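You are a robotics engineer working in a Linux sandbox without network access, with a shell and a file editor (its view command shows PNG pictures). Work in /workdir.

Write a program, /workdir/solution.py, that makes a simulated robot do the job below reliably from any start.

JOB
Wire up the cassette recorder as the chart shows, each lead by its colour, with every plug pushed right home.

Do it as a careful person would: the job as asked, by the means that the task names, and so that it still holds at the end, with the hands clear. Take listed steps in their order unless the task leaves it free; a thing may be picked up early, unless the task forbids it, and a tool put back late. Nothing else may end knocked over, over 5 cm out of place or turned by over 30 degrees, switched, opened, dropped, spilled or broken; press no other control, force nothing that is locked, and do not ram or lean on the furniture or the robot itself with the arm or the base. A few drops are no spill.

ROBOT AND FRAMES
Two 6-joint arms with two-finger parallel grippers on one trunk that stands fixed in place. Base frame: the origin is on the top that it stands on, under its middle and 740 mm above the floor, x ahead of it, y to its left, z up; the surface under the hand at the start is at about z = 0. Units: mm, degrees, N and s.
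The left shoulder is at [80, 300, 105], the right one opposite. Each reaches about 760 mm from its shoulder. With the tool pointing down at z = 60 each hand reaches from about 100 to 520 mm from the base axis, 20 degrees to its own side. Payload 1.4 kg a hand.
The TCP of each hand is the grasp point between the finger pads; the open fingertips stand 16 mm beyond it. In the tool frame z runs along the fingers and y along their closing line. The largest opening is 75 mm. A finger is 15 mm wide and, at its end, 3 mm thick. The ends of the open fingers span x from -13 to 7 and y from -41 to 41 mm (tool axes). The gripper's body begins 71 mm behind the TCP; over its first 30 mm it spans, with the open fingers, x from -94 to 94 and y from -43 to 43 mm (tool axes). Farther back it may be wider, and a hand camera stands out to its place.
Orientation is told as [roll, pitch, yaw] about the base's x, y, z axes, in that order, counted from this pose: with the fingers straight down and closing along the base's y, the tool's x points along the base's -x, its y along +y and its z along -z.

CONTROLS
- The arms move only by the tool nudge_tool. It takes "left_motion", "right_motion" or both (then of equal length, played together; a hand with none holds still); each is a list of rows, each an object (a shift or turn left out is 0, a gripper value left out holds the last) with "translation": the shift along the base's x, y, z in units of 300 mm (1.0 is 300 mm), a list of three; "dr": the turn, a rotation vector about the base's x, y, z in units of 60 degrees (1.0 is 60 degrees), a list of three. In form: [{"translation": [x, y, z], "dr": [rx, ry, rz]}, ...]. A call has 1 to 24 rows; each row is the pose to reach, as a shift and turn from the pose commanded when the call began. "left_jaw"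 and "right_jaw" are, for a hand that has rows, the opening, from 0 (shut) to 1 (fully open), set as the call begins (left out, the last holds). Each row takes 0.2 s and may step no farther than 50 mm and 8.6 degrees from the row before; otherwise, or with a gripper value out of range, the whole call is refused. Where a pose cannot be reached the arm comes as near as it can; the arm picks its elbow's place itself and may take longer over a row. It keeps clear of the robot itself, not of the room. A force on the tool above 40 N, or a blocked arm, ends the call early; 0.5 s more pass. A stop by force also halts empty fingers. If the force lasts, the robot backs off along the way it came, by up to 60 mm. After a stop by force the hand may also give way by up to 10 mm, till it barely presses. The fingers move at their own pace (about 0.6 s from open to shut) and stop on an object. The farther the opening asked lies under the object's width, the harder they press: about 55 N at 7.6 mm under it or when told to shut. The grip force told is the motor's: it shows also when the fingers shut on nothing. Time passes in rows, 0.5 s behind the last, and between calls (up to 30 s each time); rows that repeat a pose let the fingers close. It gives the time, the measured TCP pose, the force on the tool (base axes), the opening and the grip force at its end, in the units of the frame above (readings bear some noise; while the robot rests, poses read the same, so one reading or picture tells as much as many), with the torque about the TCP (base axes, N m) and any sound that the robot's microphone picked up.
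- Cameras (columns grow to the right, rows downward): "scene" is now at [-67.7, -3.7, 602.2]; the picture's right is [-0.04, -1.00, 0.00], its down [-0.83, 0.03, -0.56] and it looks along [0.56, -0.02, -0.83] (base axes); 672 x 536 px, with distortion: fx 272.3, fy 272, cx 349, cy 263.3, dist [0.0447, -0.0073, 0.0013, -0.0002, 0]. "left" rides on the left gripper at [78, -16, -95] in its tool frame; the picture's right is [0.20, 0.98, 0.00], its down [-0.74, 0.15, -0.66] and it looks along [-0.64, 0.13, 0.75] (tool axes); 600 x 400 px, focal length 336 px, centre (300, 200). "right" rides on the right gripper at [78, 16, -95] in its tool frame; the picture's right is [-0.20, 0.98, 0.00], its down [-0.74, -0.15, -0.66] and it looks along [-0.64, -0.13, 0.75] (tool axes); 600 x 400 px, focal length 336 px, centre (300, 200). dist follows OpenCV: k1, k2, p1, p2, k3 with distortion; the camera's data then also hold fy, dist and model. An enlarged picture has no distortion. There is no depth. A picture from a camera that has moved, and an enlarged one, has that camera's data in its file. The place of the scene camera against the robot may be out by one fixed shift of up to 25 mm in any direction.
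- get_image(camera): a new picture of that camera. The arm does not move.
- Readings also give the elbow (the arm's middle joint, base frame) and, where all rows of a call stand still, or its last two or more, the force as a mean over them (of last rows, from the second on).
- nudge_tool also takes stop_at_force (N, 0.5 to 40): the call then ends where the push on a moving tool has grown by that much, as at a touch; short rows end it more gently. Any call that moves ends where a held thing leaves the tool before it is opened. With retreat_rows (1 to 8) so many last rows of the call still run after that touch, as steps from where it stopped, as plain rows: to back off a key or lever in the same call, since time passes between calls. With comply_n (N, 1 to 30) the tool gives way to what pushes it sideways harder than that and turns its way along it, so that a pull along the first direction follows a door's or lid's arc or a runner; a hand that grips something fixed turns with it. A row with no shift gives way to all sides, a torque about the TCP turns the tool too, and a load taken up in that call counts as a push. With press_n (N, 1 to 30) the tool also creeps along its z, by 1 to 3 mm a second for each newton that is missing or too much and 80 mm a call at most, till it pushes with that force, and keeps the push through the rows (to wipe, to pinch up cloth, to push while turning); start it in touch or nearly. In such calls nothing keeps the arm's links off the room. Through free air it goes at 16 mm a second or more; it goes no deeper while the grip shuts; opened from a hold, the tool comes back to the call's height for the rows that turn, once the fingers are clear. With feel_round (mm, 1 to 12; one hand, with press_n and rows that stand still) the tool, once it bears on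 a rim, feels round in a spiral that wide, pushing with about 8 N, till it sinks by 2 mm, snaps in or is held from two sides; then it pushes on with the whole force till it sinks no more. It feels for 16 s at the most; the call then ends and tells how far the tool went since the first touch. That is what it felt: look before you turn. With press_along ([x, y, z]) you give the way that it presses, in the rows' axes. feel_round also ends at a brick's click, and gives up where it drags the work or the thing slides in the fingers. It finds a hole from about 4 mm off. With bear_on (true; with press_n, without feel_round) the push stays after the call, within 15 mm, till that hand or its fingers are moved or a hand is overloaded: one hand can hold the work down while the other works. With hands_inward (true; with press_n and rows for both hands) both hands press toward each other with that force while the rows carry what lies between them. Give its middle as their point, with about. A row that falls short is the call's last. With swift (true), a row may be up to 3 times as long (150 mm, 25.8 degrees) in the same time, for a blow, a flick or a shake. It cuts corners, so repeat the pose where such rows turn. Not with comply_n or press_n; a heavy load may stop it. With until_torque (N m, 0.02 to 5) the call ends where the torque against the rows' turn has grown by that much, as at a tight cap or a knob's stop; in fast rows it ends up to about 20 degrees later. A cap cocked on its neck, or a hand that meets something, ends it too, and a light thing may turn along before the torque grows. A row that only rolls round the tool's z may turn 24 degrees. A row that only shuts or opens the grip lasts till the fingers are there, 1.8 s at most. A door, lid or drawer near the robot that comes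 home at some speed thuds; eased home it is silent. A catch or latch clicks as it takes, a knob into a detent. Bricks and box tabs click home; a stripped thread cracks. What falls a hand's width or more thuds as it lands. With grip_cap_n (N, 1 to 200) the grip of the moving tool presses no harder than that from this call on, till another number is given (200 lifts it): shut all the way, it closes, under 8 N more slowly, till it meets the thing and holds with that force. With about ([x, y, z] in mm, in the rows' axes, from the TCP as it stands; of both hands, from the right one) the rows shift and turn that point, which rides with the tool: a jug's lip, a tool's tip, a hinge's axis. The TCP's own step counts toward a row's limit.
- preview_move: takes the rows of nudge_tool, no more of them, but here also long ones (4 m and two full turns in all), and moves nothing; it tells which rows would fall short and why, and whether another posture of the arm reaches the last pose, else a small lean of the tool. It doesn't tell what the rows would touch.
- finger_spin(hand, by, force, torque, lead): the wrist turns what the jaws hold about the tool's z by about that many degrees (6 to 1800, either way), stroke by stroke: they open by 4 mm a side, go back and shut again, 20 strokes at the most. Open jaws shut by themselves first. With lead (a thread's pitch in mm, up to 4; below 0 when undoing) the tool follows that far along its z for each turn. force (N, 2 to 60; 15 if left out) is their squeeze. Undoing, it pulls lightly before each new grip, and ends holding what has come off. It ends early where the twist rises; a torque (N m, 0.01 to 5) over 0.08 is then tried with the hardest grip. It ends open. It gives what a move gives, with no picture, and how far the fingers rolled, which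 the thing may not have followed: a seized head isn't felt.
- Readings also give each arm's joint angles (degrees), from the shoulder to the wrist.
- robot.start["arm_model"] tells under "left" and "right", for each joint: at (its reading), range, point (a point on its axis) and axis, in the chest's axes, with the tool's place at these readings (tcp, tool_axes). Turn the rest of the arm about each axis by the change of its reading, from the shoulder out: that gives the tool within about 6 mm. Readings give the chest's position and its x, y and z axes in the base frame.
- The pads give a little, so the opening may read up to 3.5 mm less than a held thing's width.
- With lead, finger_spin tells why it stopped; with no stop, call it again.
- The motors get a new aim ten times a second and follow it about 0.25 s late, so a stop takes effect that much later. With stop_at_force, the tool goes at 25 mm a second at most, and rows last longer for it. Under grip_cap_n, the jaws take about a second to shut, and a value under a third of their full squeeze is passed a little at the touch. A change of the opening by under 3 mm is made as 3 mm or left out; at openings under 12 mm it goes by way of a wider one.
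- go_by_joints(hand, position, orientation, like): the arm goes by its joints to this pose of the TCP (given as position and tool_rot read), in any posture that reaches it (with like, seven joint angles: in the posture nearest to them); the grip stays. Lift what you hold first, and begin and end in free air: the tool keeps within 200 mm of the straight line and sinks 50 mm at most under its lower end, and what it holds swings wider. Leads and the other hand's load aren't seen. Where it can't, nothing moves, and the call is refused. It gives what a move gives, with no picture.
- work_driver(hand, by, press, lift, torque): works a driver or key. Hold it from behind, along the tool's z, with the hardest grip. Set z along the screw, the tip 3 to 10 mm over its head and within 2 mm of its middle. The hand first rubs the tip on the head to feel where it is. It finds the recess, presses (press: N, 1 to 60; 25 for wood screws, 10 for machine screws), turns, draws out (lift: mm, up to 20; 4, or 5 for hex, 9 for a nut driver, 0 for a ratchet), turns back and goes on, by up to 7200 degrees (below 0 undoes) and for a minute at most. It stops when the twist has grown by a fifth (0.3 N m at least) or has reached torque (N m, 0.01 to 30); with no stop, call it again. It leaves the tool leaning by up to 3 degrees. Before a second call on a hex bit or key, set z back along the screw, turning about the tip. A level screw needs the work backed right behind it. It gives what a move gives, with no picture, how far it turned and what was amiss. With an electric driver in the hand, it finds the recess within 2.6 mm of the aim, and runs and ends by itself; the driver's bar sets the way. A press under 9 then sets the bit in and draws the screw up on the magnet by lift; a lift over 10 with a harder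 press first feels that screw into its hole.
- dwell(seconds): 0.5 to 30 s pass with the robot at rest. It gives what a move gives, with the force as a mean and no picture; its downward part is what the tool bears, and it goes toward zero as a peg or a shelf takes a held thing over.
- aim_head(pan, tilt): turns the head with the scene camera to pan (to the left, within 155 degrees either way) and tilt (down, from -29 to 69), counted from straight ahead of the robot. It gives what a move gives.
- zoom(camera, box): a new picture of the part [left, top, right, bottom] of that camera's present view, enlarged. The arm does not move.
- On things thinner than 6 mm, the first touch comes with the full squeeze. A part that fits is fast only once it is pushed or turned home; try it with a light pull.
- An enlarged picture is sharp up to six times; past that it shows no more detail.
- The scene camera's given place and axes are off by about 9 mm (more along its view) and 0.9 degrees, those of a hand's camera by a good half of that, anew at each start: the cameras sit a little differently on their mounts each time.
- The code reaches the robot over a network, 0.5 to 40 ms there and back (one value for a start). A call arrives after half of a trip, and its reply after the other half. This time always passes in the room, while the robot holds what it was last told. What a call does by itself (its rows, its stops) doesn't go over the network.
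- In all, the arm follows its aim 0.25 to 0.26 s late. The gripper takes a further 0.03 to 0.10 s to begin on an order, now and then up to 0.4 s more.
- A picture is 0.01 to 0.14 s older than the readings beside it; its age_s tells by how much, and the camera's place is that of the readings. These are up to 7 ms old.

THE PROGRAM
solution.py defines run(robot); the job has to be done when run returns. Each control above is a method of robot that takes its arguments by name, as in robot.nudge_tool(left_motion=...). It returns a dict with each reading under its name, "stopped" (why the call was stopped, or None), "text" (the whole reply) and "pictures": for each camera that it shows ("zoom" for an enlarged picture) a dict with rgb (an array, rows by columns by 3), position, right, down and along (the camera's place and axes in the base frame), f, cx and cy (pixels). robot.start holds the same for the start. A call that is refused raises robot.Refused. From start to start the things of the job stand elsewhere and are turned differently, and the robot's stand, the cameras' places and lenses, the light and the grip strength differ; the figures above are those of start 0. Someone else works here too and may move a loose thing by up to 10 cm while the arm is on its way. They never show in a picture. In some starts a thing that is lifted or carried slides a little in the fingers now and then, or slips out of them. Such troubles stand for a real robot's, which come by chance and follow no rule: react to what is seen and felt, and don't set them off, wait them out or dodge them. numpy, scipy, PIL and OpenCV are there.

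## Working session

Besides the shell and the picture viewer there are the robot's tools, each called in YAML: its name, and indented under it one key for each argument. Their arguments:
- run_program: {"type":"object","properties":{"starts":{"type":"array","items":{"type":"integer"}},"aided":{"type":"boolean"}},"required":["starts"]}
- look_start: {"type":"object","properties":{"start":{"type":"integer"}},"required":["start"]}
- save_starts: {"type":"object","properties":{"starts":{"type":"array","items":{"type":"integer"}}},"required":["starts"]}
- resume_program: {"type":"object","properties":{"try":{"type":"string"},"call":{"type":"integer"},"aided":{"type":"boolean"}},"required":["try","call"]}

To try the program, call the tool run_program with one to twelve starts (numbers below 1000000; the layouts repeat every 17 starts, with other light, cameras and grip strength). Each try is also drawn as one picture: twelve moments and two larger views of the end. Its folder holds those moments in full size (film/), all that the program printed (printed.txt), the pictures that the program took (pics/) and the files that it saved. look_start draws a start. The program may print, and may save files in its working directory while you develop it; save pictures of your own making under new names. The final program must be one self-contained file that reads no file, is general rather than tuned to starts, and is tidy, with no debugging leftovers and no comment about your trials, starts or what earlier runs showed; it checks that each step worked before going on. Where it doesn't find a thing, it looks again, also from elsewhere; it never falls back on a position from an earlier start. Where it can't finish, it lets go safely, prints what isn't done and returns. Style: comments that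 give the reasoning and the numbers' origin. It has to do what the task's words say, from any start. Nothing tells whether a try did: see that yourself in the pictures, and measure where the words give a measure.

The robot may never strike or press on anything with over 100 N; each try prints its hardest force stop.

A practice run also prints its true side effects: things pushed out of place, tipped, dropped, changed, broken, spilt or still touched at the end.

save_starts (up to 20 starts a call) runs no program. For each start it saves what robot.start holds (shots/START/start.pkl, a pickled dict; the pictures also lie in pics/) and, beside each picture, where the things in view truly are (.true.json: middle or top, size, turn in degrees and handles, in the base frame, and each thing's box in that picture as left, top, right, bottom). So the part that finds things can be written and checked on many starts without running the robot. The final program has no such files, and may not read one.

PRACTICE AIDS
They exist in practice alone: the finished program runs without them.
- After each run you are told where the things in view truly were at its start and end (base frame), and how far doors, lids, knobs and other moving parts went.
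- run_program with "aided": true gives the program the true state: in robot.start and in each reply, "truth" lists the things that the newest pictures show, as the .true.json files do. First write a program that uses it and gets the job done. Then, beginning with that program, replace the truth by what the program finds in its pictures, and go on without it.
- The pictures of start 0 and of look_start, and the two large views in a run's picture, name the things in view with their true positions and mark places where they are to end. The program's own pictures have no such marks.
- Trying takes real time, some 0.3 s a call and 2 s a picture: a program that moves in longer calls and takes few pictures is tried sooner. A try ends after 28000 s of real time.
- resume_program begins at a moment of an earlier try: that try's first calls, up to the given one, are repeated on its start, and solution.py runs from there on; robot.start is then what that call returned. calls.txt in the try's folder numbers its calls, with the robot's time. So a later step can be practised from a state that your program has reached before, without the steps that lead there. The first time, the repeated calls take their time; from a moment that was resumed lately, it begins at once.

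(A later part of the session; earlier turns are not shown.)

```bash
cd /workdir; cat src/p5_hand.py src/p6_table.py
```

```text
# One finger's outline as the hand's camera sees it, in the tool frame with y from its inner face:
# down the outer edge, across the tip and up the front edge, which flares forward.
FINGER = np.array([[6, 11.8, -20], [6, 7.6, -10], [6, 5.8, 0], [6, 4.2, 9], [6, 3.1, 16], [6, 0, 16],
                   [-4.5, 0, 16], [-13.6, 0, 6], [-22.8, 0, -6]])


def camera_offset(view, width):
    """How far a hand's camera sits off its given place, by the fingers in its view (tool frame)."""
    shares = (np.arange(5)[:, None, None] + 0.5) / 5
    steps = np.diff(FINGER, axis=0)
    points = (FINGER[:-1] + shares * steps + width / 2 * Y).reshape(-1, 3)
    along = np.tile(unit(steps), (5, 1))
    points, along = np.r_[points, points * [1, -1, 1]], np.r_[along, along * [1, -1, 1]]
    normal = unit(view.project(points + along) - view.project(points))[:, ::-1] * [1, -1]

    def scorer(gap):
        image = np.log(cv2.GaussianBlur(view.rgb, (0, 0), gap / 2) + 20)

        def score(shifts):
            pixels = view.project(points - shifts[:, None])
            step = sample(image, pixels + gap * normal) - sample(image, pixels - gap * normal)
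            return np.tanh(np.linalg.norm(step, axis=-1) / 0.5).mean(-1)
        return score
    millimetre = view.f / 130  # in pixels, at the fingers' distance
    sideways, depths = np.arange(-14, 14.1, 0.8), np.arange(-18, 18.1, 2)
    shifts = np.array(list(itertools.product(sideways, sideways, depths))) @ view.pose.R.T
    rough, fine = shifts[scorer(0.8 * millimetre)(shifts).argmax()], scorer(0.3 * millimetre)
    best = minimize(lambda shift: -fine(shift[None])[0], rough, method="Nelder-Mead",
                    options={"initial_simplex": rough + 0.7 * np.eye(4, 3, -1), "xatol": 0.03})
    return best.x, -best.fun


def behind_fingers(points, eye, width):
    """Which points (tool frame) the fingers hide from that place."""
    rays = points[:, None] + np.arange(0.5, 60)[:, None] * unit(eye - points)[:, None]
    x, y, z = rays[..., 0], abs(rays[..., 1]) - width / 2, rays[..., 2]
    thick = np.interp(z, FINGER[:5, 2], FINGER[:5, 1])
    return ((y > 0.3) & (y < thick) & (z < 16) & (x < 6) & (x > -4.5 - 0.9 * (16 - z))).any(1)


def fit_held(view, colour, guess):
    """The pose of a plug between the fingers, from a view of its back and a rough pose, all in the
    tool frame; and how well it matched.  The flat pads leave it free only to slide and to pitch."""
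    points, along, _ = plug_edges(colour, guess.inv()(view.pose.p), 0.8)
    clear = ~behind_fingers(guess(points), view.pose.p, 2 * RADIUS)
    points, along = points[clear] + BODY * X, along[clear]
    back = guess(-BODY * X)
    sight = back - view.pose.p
    normal = unit(view.project(guess(points + along - BODY * X)) - view.project(guess(points - BODY * X)))
    normal = normal[:, ::-1] * [1, -1]
    # The slides: along the line of sight, sideways and up.  The pitch is about the body's back.
    slides = np.array([unit(sight), Y, guess.R[:, 2]])

    def scorer(width, weights):
        gap = width * view.f / np.linalg.norm(sight)
        image = np.log(cv2.GaussianBlur(view.rgb, (0, 0), 0.6 * gap) + 20)
        used = weights > 0

        def score(shifts, pitch):
            turned = points[used] @ (turn(pitch * Y) @ guess.R).T
            pixels = view.project(back + (shifts @ slides)[:, None] + turned)
            step = sample(image, pixels + gap * normal[used]) - sample(image, pixels - gap * normal[used])
            edge = np.tanh(np.linalg.norm(step, axis=-1) / 0.3) @ weights[used] / weights.sum()
            return edge - 0.02 * (back + shifts @ slides)[:, 1] ** 2  # it lies midway between the pads
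        return score
    rear = (abs(points[:, 0]) < 1.5) * 1.0
    shifts = np.array(list(itertools.product(np.arange(-9, 9.1, 1.5), np.arange(-2, 2.1, 0.25),
                                             np.arange(-5, 5.1, 0.25))))
    shift = shifts[scorer(0.25, rear)(shifts, 0).argmax()]
    score = scorer(0.15, np.where(points[:, 0] > BODY - 1.5, 2.0, 1.0))
    pitch = max(np.arange(-12, 12.1, 0.4), key=lambda pitch: score(shift[None], pitch)[0] - 3e-4 * pitch ** 2)
    start = np.r_[shift, pitch]
    best = minimize(lambda x: -score(x[None, :3], x[3])[0], start, method="Nelder-Mead",
                    options={"initial_simplex": start + np.eye(5, 4, -1) * [1.5, 0.15, 0.15, 0.5], "xatol": 0.02})
    R = turn(best.x[3] * Y) @ guess.R
    return Pose(R, back + best.x[:3] @ slides + BODY * R[:, 0]), -best.fun


class Hand:
    """An arm in the rack frame, with its readings put right by what its camera sees."""

    def __init__(self, robot, side):
        self.robot, self.side, self.arm = robot, side, Arm(robot, side)
        self.out = 1 if side == "left" else -1  # the way along y that is its own side
        self.lens = View.of(robot.start["pictures"][side])
        self.mount = self.arm.read.inv() @ self.lens.pose
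        self.base = Pose(np.eye(3), np.zeros(3))  # the base frame in the rack frame
        self.faces = None
        self.looks = []  # each look's pose as read, and the error: true less read, a turn and a shift

    def error(self, pose):
        """The readings' error as the look nearest to that pose showed it, and the doubt in it (mm):
        the joints' play, and the error's drift of about 5 mm for every 100 mm of way."""
        if not self.looks:
            return Pose(np.eye(3), np.zeros(3)), 15.0
        ways = [np.linalg.norm(at.p - pose.p) + 3 * np.linalg.norm(rotvec(at.R @ pose.R.T))
                for at, _ in self.looks]
        # The play shifts from move to move, so the last look counts if it was anywhere near.
        best = -1 if ways[-1] < min(ways) + 40 else int(np.argmin(ways))
        return self.looks[best][1], min(2.5 + 0.05 * ways[best], 12)

    @property
    def pose(self):
        read = self.base @ self.arm.read
        error = self.error(read)[0]
        return Pose(error.R @ read.R, read.p + error.p)

    @property
    def holding(self):
        return self.arm.jaw == 0 and self.arm.width > 7

    def aim_for(self, pose):
        """The command that brings the tool to that true pose."""
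        error = self.error(pose)[0]
        return self.base.inv() @ Pose(error.R.T @ pose.R, pose.p - error.p)

    def go(self, pose, step=30.0, jaw=None):
        self.arm.move(self.aim_for(pose), step, jaw)

    def settle(self, pose, step=30.0):
        self.arm.settle(self.aim_for(pose), step)

    def set_jaw(self, jaw):
        """Open or shut the jaws, and wait the second that they may take."""
        self.arm.send([self.arm.aim] * 5, jaw)

    def picture(self, box=None):
        """A view of the hand's camera, with the pose that it is believed to have."""
        if box is None:
            picture = self.robot.get_image(camera=self.side)["pictures"][self.side]
        else:
            picture = self.robot.zoom(camera=self.side, box=box)["pictures"]["zoom"]
        return View.of(picture).at(self.pose @ self.mount)

    def close_up(self, point, half_width):
        """An enlarged view about a point of the rack frame, that wide (mm) to each side."""
        box = zoom_box(self.lens.at(self.pose @ self.mount), point, half_width)
        return self.picture(box)

    def calibrate(self):
        """Put the camera's given place right by the open fingers.  Gives how well they matched."""
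        view = self.close_up(self.pose.p, 62)
        shift, score = camera_offset(view.at(self.mount), self.arm.width)
        self.mount = Pose(self.mount.R, self.mount.p + shift)
        return score

    def sighted(self):
        """The tool's true pose by the devices' fronts, or None if they weren't found."""
        camera = self.faces.locate(self.picture(), self.error(self.base @ self.arm.read)[1])
        DBG('look', None, None, (self.side, self.pose.p, len(self.faces.good), camera and (camera @ self.mount.inv()).p - self.pose.p), quiet=bool(camera))
        return camera and camera @ self.mount.inv()

    def look(self):
        """Put the readings right by the devices' fronts.  Tells whether they were found."""
        tool, read = self.sighted(), self.base @ self.arm.read
        if tool:
            self.looks.append((tool, Pose(tool.R @ read.R.T, tool.p - read.p)))
        return bool(tool)

    def held(self, colour, guess):
        """The pose in the tool frame of the plug in the fingers, or None if none is held squarely."""
        if abs(self.arm.width - 11.7) > 1.2:  # what a plug reads as between its flats
            DBG('width', None, None, self.arm.width)
            return None
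        view = self.close_up(self.pose(guess(-20 * X)), 24).at(self.mount)
        plug, score = fit_held(view, colour, guess)
        back = view.project(plug([(-BODY, y, z) for y in range(-4, 5, 2) for z in range(-4, 5, 2)]))
        share = likeness(sample(view.rgb, back), colour).mean()
        DBG('held', (view, colour), plug, (plug.p @ tool_axes(46, 0).T, round(rotvec(plug.R @ tool_axes(46, 0))[1], 1), round(float(score), 2), round(float(share), 2), self.arm.width))
        return plug if score > 0.25 else None

    def pushing(self, pose, point, force):
        """The command with which the tool, held at that pose, pushes a point of its own along the rack's x."""
        aim = self.aim_for(pose)
        return self.arm.strained(aim, aim(point), force * aim.R @ pose.R.T @ X)

    def park(self, wide=350):
        """From above the devices' tops up and aside, where the arm hides nothing from the scene camera."""
        arm, goal = self.arm, Pose(tool_axes(55, 10 * self.out), [290, wide * self.out, 280])
        # Leaning far near the shoulder, the arm would meet itself: then it goes by way of an upright pose.
        upright = Pose(tool_axes(10, 0), [*arm.read.p[:2], 230])
        for path in ([goal], [upright, goal], [upright, Pose(upright.R, goal.p), goal]):
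            try:
                if arm.reaches(path):
                    return arm.send(path + [goal])
            except Stopped:
                pass
        raise GiveUp(f"the {self.side} arm could not be parked")


def zoom_box(camera, point, half_width):
    """The box of a camera's picture that shows that much (mm) to each side of a point."""
    size = np.array(camera.rgb.shape[1::-1])
    depth = max((np.asarray(point) - camera.pose.p) @ camera.pose.R[:, 2], 1)
    half = np.clip(camera.f * half_width / depth, size[0] / 12, size[0] / 2) * size / size[0]
    centre = np.clip(camera.project(point), half, size - half)
    return np.r_[centre - half, centre + half].astype(int).tolist()


def scene_zoom(robot, camera, point, half_width):
    """An enlarged scene picture about a point of the frame in which the camera is given."""
    box = zoom_box(camera, point, half_width)
    return View.of(robot.zoom(camera="scene", box=box)["pictures"]["zoom"]).at(camera.pose)


# ---------------------------------------------------------------- what lies on the table

TABLE_GRID = Grid([-12, 540, 8], -Y, -X, (1080, 330), 1.0)
CABLE = 290.0  # a lead's length between its strain reliefs


def gripper_points(jaw):
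    """Points on the gripper's hull in the tool frame.  The flare's slope was found by touch."""
    points = []
    for z in np.arange(16, -101, -6.0):
        share = min((16 - z) / 80, 1)
        half = jaw / 2 + 3 + share * (42 - jaw / 2)
        points += itertools.product(np.linspace(-4.5 - 90 * share, 6 + 30 * share, 6), (-half, 0, half), [z])
    points += itertools.product((57, 99), (-37, 0, 37), (-116, -80))  # the camera
    points += itertools.product((-40, 0, 40), (-40, 0, 40), (-130, -160, -190))  # the wrist
    return np.array(points)


def cable_path(one, other):
    """Roughly where a lead's cable comes to lie between two plugs: a bow of its length."""
    t = np.linspace(0, 1, 40)[:, None]
    ends = [plug(-(BODY + RELIEF) * X) for plug in (one, other)]
    for bow in range(20, 300, 10):
        knots = [ends[0], ends[0] - bow * one.R[:, 0], ends[1] - bow * other.R[:, 0], ends[1]]
        path = sum(weight * t ** k * (1 - t) ** (3 - k) * knots[k] for k, weight in enumerate((1, 3, 3, 1)))
        if np.linalg.norm(np.diff(path, axis=0), axis=1).sum() > CABLE:
            break
    return path


def in_socket(socket, gap=0.0):
    return Pose(np.eye(3), SOCKETS[socket] - gap * X)


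class Table:
    """The plugs, cables and other things as the scene camera's views show them (rack frame)."""

    def __init__(self, views, wiring, strict=1.0):
        image, seen = TABLE_GRID.paint(views)
        other = ((likeness(image, "table") < 0.5) & seen).astype(np.uint8)
        # What is much wider than a plug is something else: a box, a book or one of the arms.
        bulk = cv2.morphologyEx(other, cv2.MORPH_OPEN, np.ones((25, 25), np.uint8))
        self.bulk = cv2.dilate(bulk, np.ones((15, 15), np.uint8))
        self.likes = {colour: likeness(image, colour) * (seen & (self.bulk == 0)) for colour in wiring}
        self.gaps, self.loose = {}, {}  # how far each seated plug stands off; the other plugs' poses
        for colour, sockets in wiring.items():
            like, missing = self.likes[colour].copy(), len(sockets)
            for socket in sockets:
                gap = fit_seated(views, colour, socket)
                if gap is not None:
                    self.gaps[socket], missing = gap, missing - 1
                    # Seen from above, the seated plug lies over the table too.
                    ends = views[0].project(in_socket(socket, gap)([0 * X, -(BODY + RELIEF) * X]))
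                    ends = TABLE_GRID.pixel(views[0].hit(ends, 2, TABLE_GRID.origin[2])).astype(int)
                    cv2.line(like, *ends.tolist(), 0, 14)
            guesses = plug_guesses(like, TABLE_GRID)[:5] if missing else []
            fits = [(rough, *fit_lying(views, colour, guess)) for rough, guess in guesses]
            fits.sort(key=lambda fit: -fit[0] - 2 * fit[2])
            DBG('lying', None, None, (colour, missing, [(round(f[0], 2), round(float(f[2]), 2)) for f in fits]), quiet=True)
            self.loose[colour] = [pose for rough, pose, fine in fits if rough > 0.95 * strict and fine > 0.17 * strict][:missing]
        self.image = image  #DBG

    def clearance(self, tool, jaw, own=None):
        """How far the gripper at that pose keeps from the devices, the plugs in them and other things."""
        points = tool(gripper_points(jaw))
        boxes = [((0, low, 0), (400, high, top)) for low, high, top in FACES]
        boxes += [((8, -190, 0), (55, -146, 200)), ((65, -999, 0), (400, 999, 999))]  # microphone, chart
        boxes += [((-12, 350, 0), (400, 999, 250)), ((-12, -999, 0), (400, -360, 250))]  # not looked at
        boxes += [(SOCKETS[socket] - [BODY + 4 + gap, RADIUS, RADIUS], SOCKETS[socket] + [0, RADIUS, RADIUS])
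                  for socket, gap in self.gaps.items() if socket != own]
        low, high = np.array(boxes, float).transpose(1, 0, 2)[:, :, None]
        aside = points[(points[:, 2] < 200) & (abs(points[:, 1]) > 350) & (points[:, 0] > -230)]
        if len(aside) and sample(self.bulk, TABLE_GRID.pixel(aside)).any():
            return 0.0
        return np.linalg.norm(np.maximum(np.maximum(low - points, points - high), 0), axis=-1).min()

    def crowding(self, plug, colours=None):
        """From 0 to about 1, how much lies where the fingers would close on that plug."""
        beside = plug(list(itertools.product(range(-32, -8, 2), (-15, -13, -11, -9, 9, 11, 13, 15), [0])))
        pixels = TABLE_GRID.pixel(beside)
        return 4 * np.max([sample(self.likes[colour], pixels) for colour in colours or self.likes], 0).mean()
```

```bash
cd /workdir; cat src/p7_job.py dbg.py
```

```text
# ---------------------------------------------------------------- the job

# The chart's sockets for each lead, counted from the left.
WIRING = {"blue": (0, 3), "white": (1, 4), "red": (2, 5), "yellow": (6, 9), "black": (7, 10), "green": (8, 11)}
# With less lean the fingers' flare meets the devices' top edges before a plug is home; from 50
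# degrees on the camera would meet the table.
LEAN = 46.0
JAW = 21.0  # 4.5 mm of play to each side of a plug, yet narrow enough to pass between cables
HIGH = 150.0  # the TCP's height on its way, over the devices' tops
PUSH = 32.0  # N; plugs need up to about 25
HOME_GAP = 1.2
STEPS = 22


def raised(pose, height):
    return Pose(pose.R, pose.p + height * Z)


def overhead(pose):
    return Pose(pose.R, [*pose.p[:2], HIGH])


def grasp_pose(plug, lean=LEAN, flip=0):
    """The tool over a plug with its fingertips level with the plug's underside.  They take the body's
    back half, which leaves the front clear of the devices."""
    R = tool_axes(lean, yaw_of(plug) + flip)
    corners = np.array([[6, 0, 16], [-4.5, 0, 16]]) @ R.T
    if lean == LEAN:
        return Pose(R, plug(-21 * X) - RADIUS * Z - corners[0])
    return Pose(R, middle(plug) - corners.mean(0) * [1, 1, 0] - (RADIUS + corners[:, 2].min()) * Z)


class Job:
    def __init__(self, robot):
        self.robot = robot
        self.hands = [Hand(robot, "left"), Hand(robot, "right")]
        self.table = None
        self.misses = []  # where attempts failed: (colour, place)
        self.taken = None  # the tool's pose where it took the plug that it holds

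    def prepare(self):
        for hand in self.hands:
            hand.calibrate()
            x, y, _ = hand.arm.read.p
            hand.arm.move(Pose(tool_axes(20, 0), [min(x, 300), y, 170]))
            hand.park()
        for pan in (0, -12, 12):
            self.robot.aim_head(pan=pan, tilt=52)
            camera = View.of(self.robot.get_image(camera="scene")["pictures"]["scene"])
            pose = find_rack([scene_zoom(self.robot, camera, [370, y, 20], 250) for y in (280, -40, -340)])
            if pose:
                views = [scene_zoom(self.robot, camera.at(pose), [0, y, 65], 150) for y in (235, 0, -235)]
                pose = refine_scene_pose(views, pose)
            if pose:
                break
        else:
            raise GiveUp("the devices were not found")
        self.camera = camera.at(pose)
        faces = Faces([view.at(pose) for view in views])
        rack = camera.pose @ pose.inv()
        for hand in self.hands:
            hand.faces, hand.base = faces, Pose(turn(rotvec(rack.R) * Z), rack.p * [1, 1, 0]).inv()
            # The scene camera may be out by 25 mm, so each hand first looks from well away.
            for y in (130, 60, 200):
                pose = Pose(tool_axes(LEAN, 0), [-90, y * hand.out, 100])
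                if hand.arm.reaches([hand.aim_for(overhead(pose)), hand.aim_for(pose)]):
                    hand.go(overhead(pose), step=45)
                    hand.go(pose)
                    hand.look()
                    hand.go(overhead(pose))
                if hand.looks:
                    break
            else:
                raise GiveUp(f"the {hand.side} hand's camera did not find the devices")
            hand.park()

    def survey(self, strict=1.0):
        views = [scene_zoom(self.robot, self.camera, [-110, y, 10], 175) for y in (375, 125, -125, -375)]
        self.table = Table(views, WIRING, strict)
        DBG('table', self.table, None, None)

    def work(self):
        self.prepare()
        for _ in range(STEPS):
            self.survey()
            proud = [(colour, socket) for colour, sockets in WIRING.items() for socket in sockets
                     if self.table.gaps.get(socket, 0) > HOME_GAP
                     and self.failures(colour, in_socket(socket)) < 2]
            if proud:
                self.press_again(*proud[0])
            elif len(self.table.gaps) == len(SOCKETS):
                return
            else:
                if not any(self.table.loose.values()):
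                    self.survey(0.75)
                self.next_plug()
        raise GiveUp("too many attempts failed")

    # ------------------------------------------------------------ choosing

    def other_end(self, colour, plug):
        ends = [other for other in self.table.loose[colour] if other is not plug]
        ends += [in_socket(socket) for socket in WIRING[colour] if socket in self.table.gaps]
        return ends[0] if ends else None

    def socket_for(self, colour, plug):
        """The left plug takes the left socket, so that the lead isn't twisted."""
        free = [socket for socket in WIRING[colour] if socket not in self.table.gaps]
        other = self.other_end(colour, plug)
        return free[-1] if other and other.p[1] > plug.p[1] else free[0]

    def failures(self, colour, plug):
        return sum(c == colour and np.linalg.norm(place - plug.p) < 20 for c, place in self.misses)

    def cost(self, colour, plug):
        """Plugs that lie free come first, and those whose cable won't come to lie on another plug.
        Of a lead's two ends the one with the shorter way goes first, which drags the other less."""
        seat, other = in_socket(self.socket_for(colour, plug)), self.other_end(colour, plug)
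        others = [p for c, plugs in self.table.loose.items() if c != colour for p in plugs]
        path = cable_path(seat, other or plug)
        gaps = [np.linalg.norm((path - middle(p))[:, :2], axis=1).min() for p in others]
        covered = sum(np.clip((35 - gap) / 20, 0, 1) for gap in gaps)
        way = abs(seat.p[1] - plug.p[1]) / (100 if len(self.table.loose[colour]) == 2 else 400)
        return 3 * self.table.crowding(plug) + covered + way + 1.5 * self.failures(colour, plug)

    def hand_for(self, poses, hands=None, own=None):
        """The hand that can come down to each of these poses in turn without meeting anything."""
        if min(self.table.clearance(raised(pose, z), JAW, own) for pose in poses for z in (0, 30, 60)) < 3:
            return None
        side = np.mean([self.hands[0].base.inv()(pose.p)[1] for pose in poses])
        for hand in hands or self.hands[::1 if side > 0 else -1]:
            path = [overhead(poses[0])]
            # Each pose is asked for 8 mm nearer to the robot as well, to leave room for corrections.
            for pose in poses:
                path += [raised(pose, 60), pose, Pose(pose.R, pose.p - 8 * X), raised(pose, 60)]
            if hand.arm.reaches([hand.aim_for(pose) for pose in path + [overhead(poses[-1])]]):
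                return hand
        return None

    def carrier(self, plug, socket):
        """The hand that can take a plug as it lies and bring it to the socket."""
        poses = [grasp_pose(plug), grasp_pose(in_socket(socket, 26))]
        return self.hand_for(poses) if abs(yaw_of(plug)) < 85 else None

    def next_plug(self):
        plugs = [(colour, plug) for colour, plugs in self.table.loose.items() for plug in plugs]
        for colour, plug in sorted(plugs, key=lambda pair: self.cost(*pair)):
            socket = self.socket_for(colour, plug)
            hand = self.failures(colour, plug) % 3 < 2 and self.carrier(plug, socket)
            DBG('plan', None, None, (colour, plug.p, round(yaw_of(plug)), socket, hand and hand.side, round(float(self.table.crowding(plug)), 2), round(float(self.cost(colour, plug)), 2)))
            if hand:
                return self.attempt(self.connect, hand, colour, plug, socket)
            plan = self.plan_shift(colour, plug, socket)
            if plan:
                return self.attempt(self.shift, plan[0], colour, plug, *plan[1:])
        raise GiveUp("no hand can get at the remaining plugs" if plugs else "some plugs were not found")

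    def free_spots(self, colour, plug, socket):
        """Poses on the table to which the plug might be moved, the best first and 25 mm apart."""
        other, spots = self.other_end(colour, plug), []
        foreign = [c for c in WIRING if c != colour]
        for x, y in itertools.product(range(-45, -136, -15), range(-330, 331, 15)):
            spot = lying(x, y, 0)
            way = np.linalg.norm(spot.p - plug.p)
            if way + abs(yaw_of(plug)) < 25 or way > 220:
                continue
            if other and not 40 < np.linalg.norm((spot.p - other.p)[:2]) < 210:
                continue
            crowd = sum(self.table.crowding(lying(x, y + dy, 0), foreign) for dy in (-8, 0, 8))
            spots.append((crowd + way / 200 + abs(y - SOCKET_Y[socket]) / 400 + self.failures(colour, spot), spot))
        kept = []
        for _, spot in sorted(spots, key=lambda pair: pair[0]):
            if all(np.linalg.norm(spot.p - better.p) > 25 for better in kept):
                kept.append(spot)
        return kept

    def plan_shift(self, colour, plug, socket):
        """A hand, a better place and a steeper grasp for a plug that can't be taken as it lies."""
        grasps = [(hand, lean, flip) for lean in (25, 0, -25) for flip in (0, 180) for hand in self.hands
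                  if abs(wrap(yaw_of(plug) + flip)) < 130 and self.hand_for([grasp_pose(plug, lean, flip)], [hand])]
        if not grasps:
            return None
        spots = (spot for spot in self.free_spots(colour, plug, socket) if self.carrier(spot, socket))
        for spot in itertools.islice(spots, 8):
            # A plug that points backward is turned in two goes.
            for share, (hand, lean, flip) in itertools.product((0, 0.5), grasps):
                goal = lying(*spot.p[:2], share * yaw_of(plug))
                poses = [grasp_pose(plug, lean, flip), grasp_pose(goal, lean, flip)]
                if abs(wrap(yaw_of(goal) + flip)) < 130 and self.hand_for(poses, [hand]):
                    DBG('shift', None, None, (hand.side, goal.p, share, lean, flip))
                    return hand, goal, lean, flip
        return None

    # ------------------------------------------------------------ doing

    def attempt(self, action, hand, colour, plug, *details):
        """Do something with a plug, then let go and park the hand whatever came of it."""
        try:
            done = action(hand, colour, plug, *details)
        except Stopped:
            done = False
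        if not done:
            self.misses.append((colour, plug.p))
        self.let_go(hand)

    def let_go(self, hand):
        if hand.holding and self.taken:
            try:
                hand.go(Pose(hand.pose.R, [min(hand.pose.p[0], -55), hand.pose.p[1], self.taken.p[2] + 55]), step=15)
                self.put_down(hand, self.taken)
            except Stopped:
                pass
        for back in (6, 0, -6):
            try:
                hand.set_jaw(JAW + 4)
                pose = hand.pose.nudged([-back, 0, 0, 0, 0, 0])
                hand.go(raised(pose, 30), step=15)
                hand.go(overhead(pose), step=45)
                break
            except Stopped:
                pass
        hand.park()

    def grasp(self, hand, colour, plug, lean=LEAN, flip=0):
        """Take a plug.  Gives its pose as the hand's camera saw it, or None."""
        pose, on_table = grasp_pose(plug, lean, flip), plug.p[2] < 20
        hand.go(overhead(pose), step=45, jaw=JAW)
        hand.settle(raised(pose, 70))
        hand.look()
        hand.settle(raised(pose, 30))
        hand.look()
        # The plug may have been moved meanwhile, and only the hand's own view tells the last millimetres.
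        plug = fit_near(hand.close_up(middle(plug), 45), colour, plug)
        if plug is None:
            return None
        pose = grasp_pose(plug, lean, flip)
        hand.settle(raised(pose, 16))
        # Aiming 4 mm under the table lays the fingertips on it with a few newtons.
        hand.arm.creep([hand.aim_for(raised(pose, z)) for z in np.linspace(14, -4 * on_table, 10)])
        DBG('down', None, None, ((hand.pose.p - pose.p) @ plug.R, hand.arm.force))
        self.taken = pose if on_table else None
        hand.set_jaw(0)
        return plug if hand.holding else None

    def put_down(self, hand, pose):
        hand.go(raised(pose, 35), step=20)
        hand.settle(raised(pose, 16), step=10)
        hand.arm.creep([hand.aim_for(raised(pose, z)) for z in np.linspace(14, -1, 8)])
        hand.set_jaw(JAW + 4)

    def shift(self, hand, colour, plug, spot, lean, flip):
        found = self.grasp(hand, colour, plug, lean, flip)
        if found:
            hand.go(raised(grasp_pose(found, lean, flip), 35), step=15)
            self.put_down(hand, grasp_pose(spot, lean, flip))
            self.misses.append((colour, plug.p))  # should it spring back, it is not worth doing again
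        return bool(found)

    def connect(self, hand, colour, plug, socket):
        found = self.grasp(hand, colour, plug)
        if not found:
            return False
        pose, pin = grasp_pose(found), pin_size(colour)[0]
        hand.go(raised(pose, 30), step=10)
        held = hand.held(colour, Pose(tool_axes(LEAN, 0).T, pose.inv()(found.p) * [1, 0, 1]))
        if not held:
            return False
        # A plug with some way to go is carried over the cables that hang from the sockets.
        over = 28 * (abs(found.p[1] - SOCKET_Y[socket]) > 25)
        if over:
            hand.go(raised(pose, SOCKET_Z - RADIUS + over))
        hand.go(raised(in_socket(socket, pin + 22), over) @ held.inv(), step=20)
        hand.look()
        for offset in ((0, 0), (0, 0), (0, 1.5), (0, -1.5), (1.5, 0), (-1.5, 0)):
            hand.settle(in_socket(socket, pin + 10) @ held.inv(), step=15)
            held = hand.held(colour, held)
            if not held or self.table.clearance(in_socket(socket) @ held.inv(), 2 * RADIUS) < 2:
                return False  # the plug has slid in the fingers: it is laid down, to be taken afresh
            if self.enter(hand, held, pin, Pose(np.eye(3), SOCKETS[socket] + [0, *offset])):
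                self.taken = None
                self.push_home(hand, held, pin, socket)
                return True
        return False

    def press_again(self, colour, socket):
        plug = in_socket(socket, self.table.gaps[socket])
        hand = self.hand_for([grasp_pose(plug)], own=socket)
        DBG('proud', None, None, (colour, socket, hand and hand.side))
        if hand:
            self.attempt(self.press, hand, colour, plug, socket)
        self.misses.append((colour, in_socket(socket).p))

    def press(self, hand, colour, plug, socket):
        found = self.grasp(hand, colour, plug)
        if found and hand.look():
            held = hand.held(colour, Pose(tool_axes(LEAN, 0).T, hand.pose.inv()(found.p) * [1, 0, 1]))
            if held:
                self.push_home(hand, held, pin_size(colour)[0], socket)
        return True

    def enter(self, hand, held, pin, seat):
        """Bring the pin into the hole with a few newtons.  Tells whether it went in."""
        def tool(depth):
            return Pose(seat.R, seat.p + (depth - pin) * X) @ held.inv()
        tip = held(pin * X)
        hand.look()
        hand.arm.creep([hand.aim_for(tool(depth)) for depth in np.linspace(-9, -3, 8)])
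        if not hand.look():
            return False
        before = hand.pose(tip) - seat.p  #DBG
        hand.arm.creep([hand.pushing(tool(depth), tip, max(depth, 0) / 2) for depth in np.linspace(-3, 7, 14)])
        reached = (hand.sighted() or hand.pose)(tip) - seat.p
        DBG('enter', None, None, (before, reached, hand.arm.force))
        if reached[0] > 2.4:  # a pin that bears on the front reads up to 1.2 mm, one in the hole from 3.6
            return True
        hand.arm.creep([hand.pushing(tool(depth), tip, min(depth, 0) / 5) for depth in np.linspace(5, -9, 10)])
        return False

    def push_home(self, hand, held, pin, socket):
        home, tip = in_socket(socket) @ held.inv(), held(pin * X)
        log = []  #DBG
        force, gap = 4, pin
        while force < PUSH:
            was_home = gap < 1.5
            hand.arm.send([hand.pushing(home, tip, force + more) for more in (1, 2, 3, 4)])
            force += 4
            if force >= 12:
                gap = -(hand.sighted() or hand.pose)(held.p)[0]
                log.append(f"{force}/{-hand.arm.force[0]:.0f}N:{gap:.1f}")  #DBG
            if was_home or -hand.arm.force[0] > 33:
                break
        DBG('push', None, None, ' '.join(log))
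        if TEST: TEST(self, hand, home, tip, held, force)  #DBG
        hand.arm.send([hand.pushing(home, tip, eased) for eased in np.linspace(force, 2, 7)])


def run(robot):
    job = Job(robot)
    try:
        job.work()
        print("All six leads are plugged in and home.")
    except GiveUp as reason:
        print(f"Not finished: {reason}.")
    except Stopped:
        print("Not finished: an arm was stopped.")




import pickle, sys
np.set_printoptions(precision=1, suppress=True, linewidth=200)
_N = [0]
_LOG = open('log.txt', 'w')
def DBG(tag, a, pose, info, quiet=False):
    _N[0] += 1
    name = f'd{_N[0]:04d}_{tag}'
    if tag == 'table':
        im = np.clip(a.image, 0, 255).astype(np.uint8).copy()
        for c, P in a.loose.items():
            for p in P:
                cv2.arrowedLine(im, tuple(TABLE_GRID.pixel(p(-26 * X)).astype(int)), tuple(TABLE_GRID.pixel(p(14 * X)).astype(int)), (255, 0, 255), 1)
        cv2.imwrite(name + '.jpg', im[:, :, ::-1])
        info = ('gaps', ' '.join(f'{k}:{v:.1f}' for k, v in sorted(a.gaps.items())), 'loose', sum(map(len, a.loose.values())))
    elif tag in ('near', 'held') or tag == 'seat' and not quiet:
        view, colour = (a.view, a.colour) if tag != 'held' else a
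        ok, jpg = cv2.imencode('.png', np.clip(view.rgb, 0, 255).astype(np.uint8))
        pickle.dump((colour, jpg, view.f, view.centre, view.pose.R, view.pose.p, pose.R, pose.p), open(name + '.pkl', 'wb'))
    if not quiet or tag == 'lying':
        print(_N[0], tag, str(info).replace('array', '').replace('np.float64', '').replace("'", ''), file=_LOG, flush=True)
TEST = None
```

```bash
cd /workdir; cat dev.py sm.py lg.sh mk.sh; ls; ls runs; ls runs/017_start3 | head -40; python3 sm.py runs/017_start3 runs/017_start0 2>&1 | cut -c1-260
```

```text
import json,glob,os,cv2,numpy as np
np.set_printoptions(precision=2,suppress=True,linewidth=200)
def load(path):
    d=json.load(open(path[:-4]+'.json')); d['rgb']=cv2.imread(path)[:,:,::-1].copy(); return d
def pics(run,kind=''): return [f for f in sorted(glob.glob(f'runs/{run}/pics/*{kind}.png'),key=lambda f:int(os.path.basename(f).split('_')[0]))]
def save(name,rgb):
    a=np.clip(rgb,0,255).astype(np.uint8)
    cv2.imwrite(f'v/{name}.png',a[:,:,::-1] if a.ndim==3 else a)
def source(*parts):
    g={}
    for f in sorted(glob.glob('src/p*.py')):
        if not parts or any(p in f for p in parts): exec(compile(open(f).read(),f,'exec'),g)
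    g["DBG"]=lambda *a,**k:None
    return g
def tile(ims,n):
    H=max(i.shape[0] for i in ims);W=max(i.shape[1] for i in ims);L=[]
    for i in ims:
        c=np.zeros((H,W,3),np.uint8); i=np.clip(i,0,255).astype(np.uint8)
        c[:i.shape[0],:i.shape[1]]=i if i.ndim==3 else i[...,None];L.append(c)
    while len(L)%n: L.append(L[0]*0)
    return np.vstack([np.hstack(L[k:k+n]) for k in range(0,len(L),n)])
def dump(g,f):
    import pickle
    c,png,fo,ce,R,p,qR,qp=pickle.load(open(f,'rb'))
    return c,g['View'](cv2.imdecode(png,1).astype(np.float32),fo,ce,g['Pose'](R,p)),g['Pose'](qR,qp)
def rebuild(g,run):
    """Scene camera pose, face views and base frame of a run, from its first pictures."""
    View,Pose=g['View'],g['Pose']
    fs=pics(run); i=[k for k,f in enumerate(fs) if f.endswith('_scene.png') and not os.path.basename(f).startswith('000')][0]
    cam=View.of(load(fs[i])); zs=[View.of(load(f)).at(cam.pose) for f in fs[i+1:i+7]]
    pose=g['find_rack'](zs[:3]); views=[v.at(pose) for v in zs[3:]]
    pose=g['refine_scene_pose'](views,pose)
    rack=cam.pose@pose.inv()
    base=Pose(g['turn'](g['rotvec'](rack.R)*g['Z']),rack.p*[1,1,0]).inv()
    return cam.at(pose),[v.at(pose) for v in views],base
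def overlay(g,view,colour,pose,size=400,half=32,centre=None):
    c=pose(-14*g['X']) if centre is None else centre
    v=g['crop'](view,c,half); k=size/v.rgb.shape[0]
    im=cv2.resize(np.clip(v.rgb,0,255).astype(np.uint8),(size,size),interpolation=cv2.INTER_CUBIC)
    pts,_,kind=g['plug_edges'](colour,pose.inv()(view.pose.p),1.5)
    for p in (v.project(pose(pts))+.5)*k: cv2.circle(im,tuple(int(x) for x in p),1,(255,0,255),-1)
    return im
def label(im,t):
    cv2.putText(im,t,(3,14),0,.5,(255,255,255),1); return im
def logof(run,tag):
    return [(int(l.split()[0]),l.split(' ',2)[2].strip()) for l in open(f'runs/{run}/log.txt') if l.split()[1]==tag]
def surveys(g,run):
    """Lists of the four survey views of each step, and the log number of each."""
    cam,_,base=rebuild(g,run); View=g['View']
    fs=pics(run,'zoom'); S=[]
    for f in fs:
        d=json.load(open(f[:-4]+'.json'))
        if d['position'][2]>500: S.append(f)
    S=S[6:]
    ns=[n for n,t in logof(run,'table')]
    return cam,[(n,S[4*i:4*i+4]) for i,n in enumerate(ns)]
def sviews(g,cam,fs): return [g['View'].of(load(f)).at(cam.pose) for f in fs]
import sys,re
# one line per attempt
for run in sys.argv[1:]:
    print('==',run)
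    line=''
    for l in open(f'runs/{run}/log.txt'):
        n,tag,rest=l.rstrip().split(' ',2)
        rest=re.sub(r'[()\[\],]','',rest); rest=re.sub(r' +',' ',rest).strip(); w=rest.split()
        if tag=='table':
            if line: print(line)
            g=re.findall(r'(\d+):(-?[\d.]+)',rest); last=rest
            line=f'{n} T{len(g)}+{w[-1]}'+''.join(f' !{a}:{b}' for a,b in g if float(b)>0.4)
        elif tag=='plan': line+=f' {w[0]}({float(w[1]):.0f},{float(w[2]):.0f},{w[4]})>{w[5]} {w[6][0]} c{w[7]}'
        elif tag=='near': line+=f' N{w[-1]}'+(f'({" ".join(w[:3])})' if max(abs(float(x)) for x in w[:3])>5 else '')
        elif tag=='down': line+=f' d({w[1]} {w[2]})' if abs(float(w[1]))>2.5 or float(w[2])>1.5 else ''
        elif tag=='held':
            t=f' H({float(w[0]):.0f} {float(w[2]):.0f} {float(w[3]):.0f} {float(w[4]):.1f})'
            if not line.endswith(t): line+=t
        elif tag=='enter': line+=f' E({w[3]} {w[4]} {w[5]})'
        elif tag=='push': line+=' P'+' '.join(w[-2:])
        elif tag in('seat','lying'): pass
        elif tag=='look': line+=' LOOKFAIL'+w[4] if 'None' in l else ''
        else: line+=f' {tag.upper()}[{rest[:70]}]'
    print(line); print(last)
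#!/bin/bash
# lg.sh run [pattern]
grep -vE "^[0-9]+ (seat|lying) " runs/$1/log.txt | grep -E "${2:-.}" | cut -c1-170
#!/bin/bash
cat src/p*.py dbg.py > solution.py && python3 -m py_compile solution.py
__pycache__
dbg.py
dev.py
e.py
kin.py
lg.sh
m0.py
m1.py
mk.sh
old_finger_fit.py
pics
runs
shots
sm.py
solution.py
src
start0
t.py
t2.py
th.py
tile.py
v
vw.sh
x_block.py
xlib.py
xs.py
002_start1
003_start0
004_start0
005_start0
006_start0
007_start0
008_start0
009_start11
009_start15
009_start2
009_start3
009_start7
010_start0
011_start0
011_start4
011_start9
012_start0
012_start10
013_start0
014_start0
015_start0
016_start0
016_start3
016_start7
017_start0
017_start12
017_start3
017_start4
017_start7
017_start9
calls.txt
d0021_table.jpg
d0025_near.pkl
d0027_held.pkl
d0029_held.pkl
d0045_seat.pkl
d0056_table.jpg
d0060_near.pkl
d0062_held.pkl
d0064_held.pkl
d0081_seat.pkl
d0083_seat.pkl
d0092_table.jpg
d0096_near.pkl
d0098_held.pkl
d0100_held.pkl
d0116_seat.pkl
d0118_seat.pkl
d0125_seat.pkl
d0127_table.jpg
d0131_near.pkl
d0133_held.pkl
d0135_held.pkl
d0140_held.pkl
d0157_seat.pkl
d0159_seat.pkl
d0162_seat.pkl
d0166_seat.pkl
d0168_table.jpg
d0172_near.pkl
d0174_held.pkl
d0176_held.pkl
d0193_seat.pkl
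d0195_seat.pkl
d0196_seat.pkl
d0198_seat.pkl
d0202_seat.pkl
d0204_table.jpg
d0208_near.pkl
d0210_held.pkl
== runs/017_start3
Traceback (most recent call last):
  File "/workdir/sm.py", line 6, in <module>
    for l in open(f'runs/{run}/log.txt'):
             ~~~~^^^^^^^^^^^^^^^^^^^^^^^
FileNotFoundError: [Errno 2] No such file or directory: 'runs/runs/017_start3/log.txt'
```

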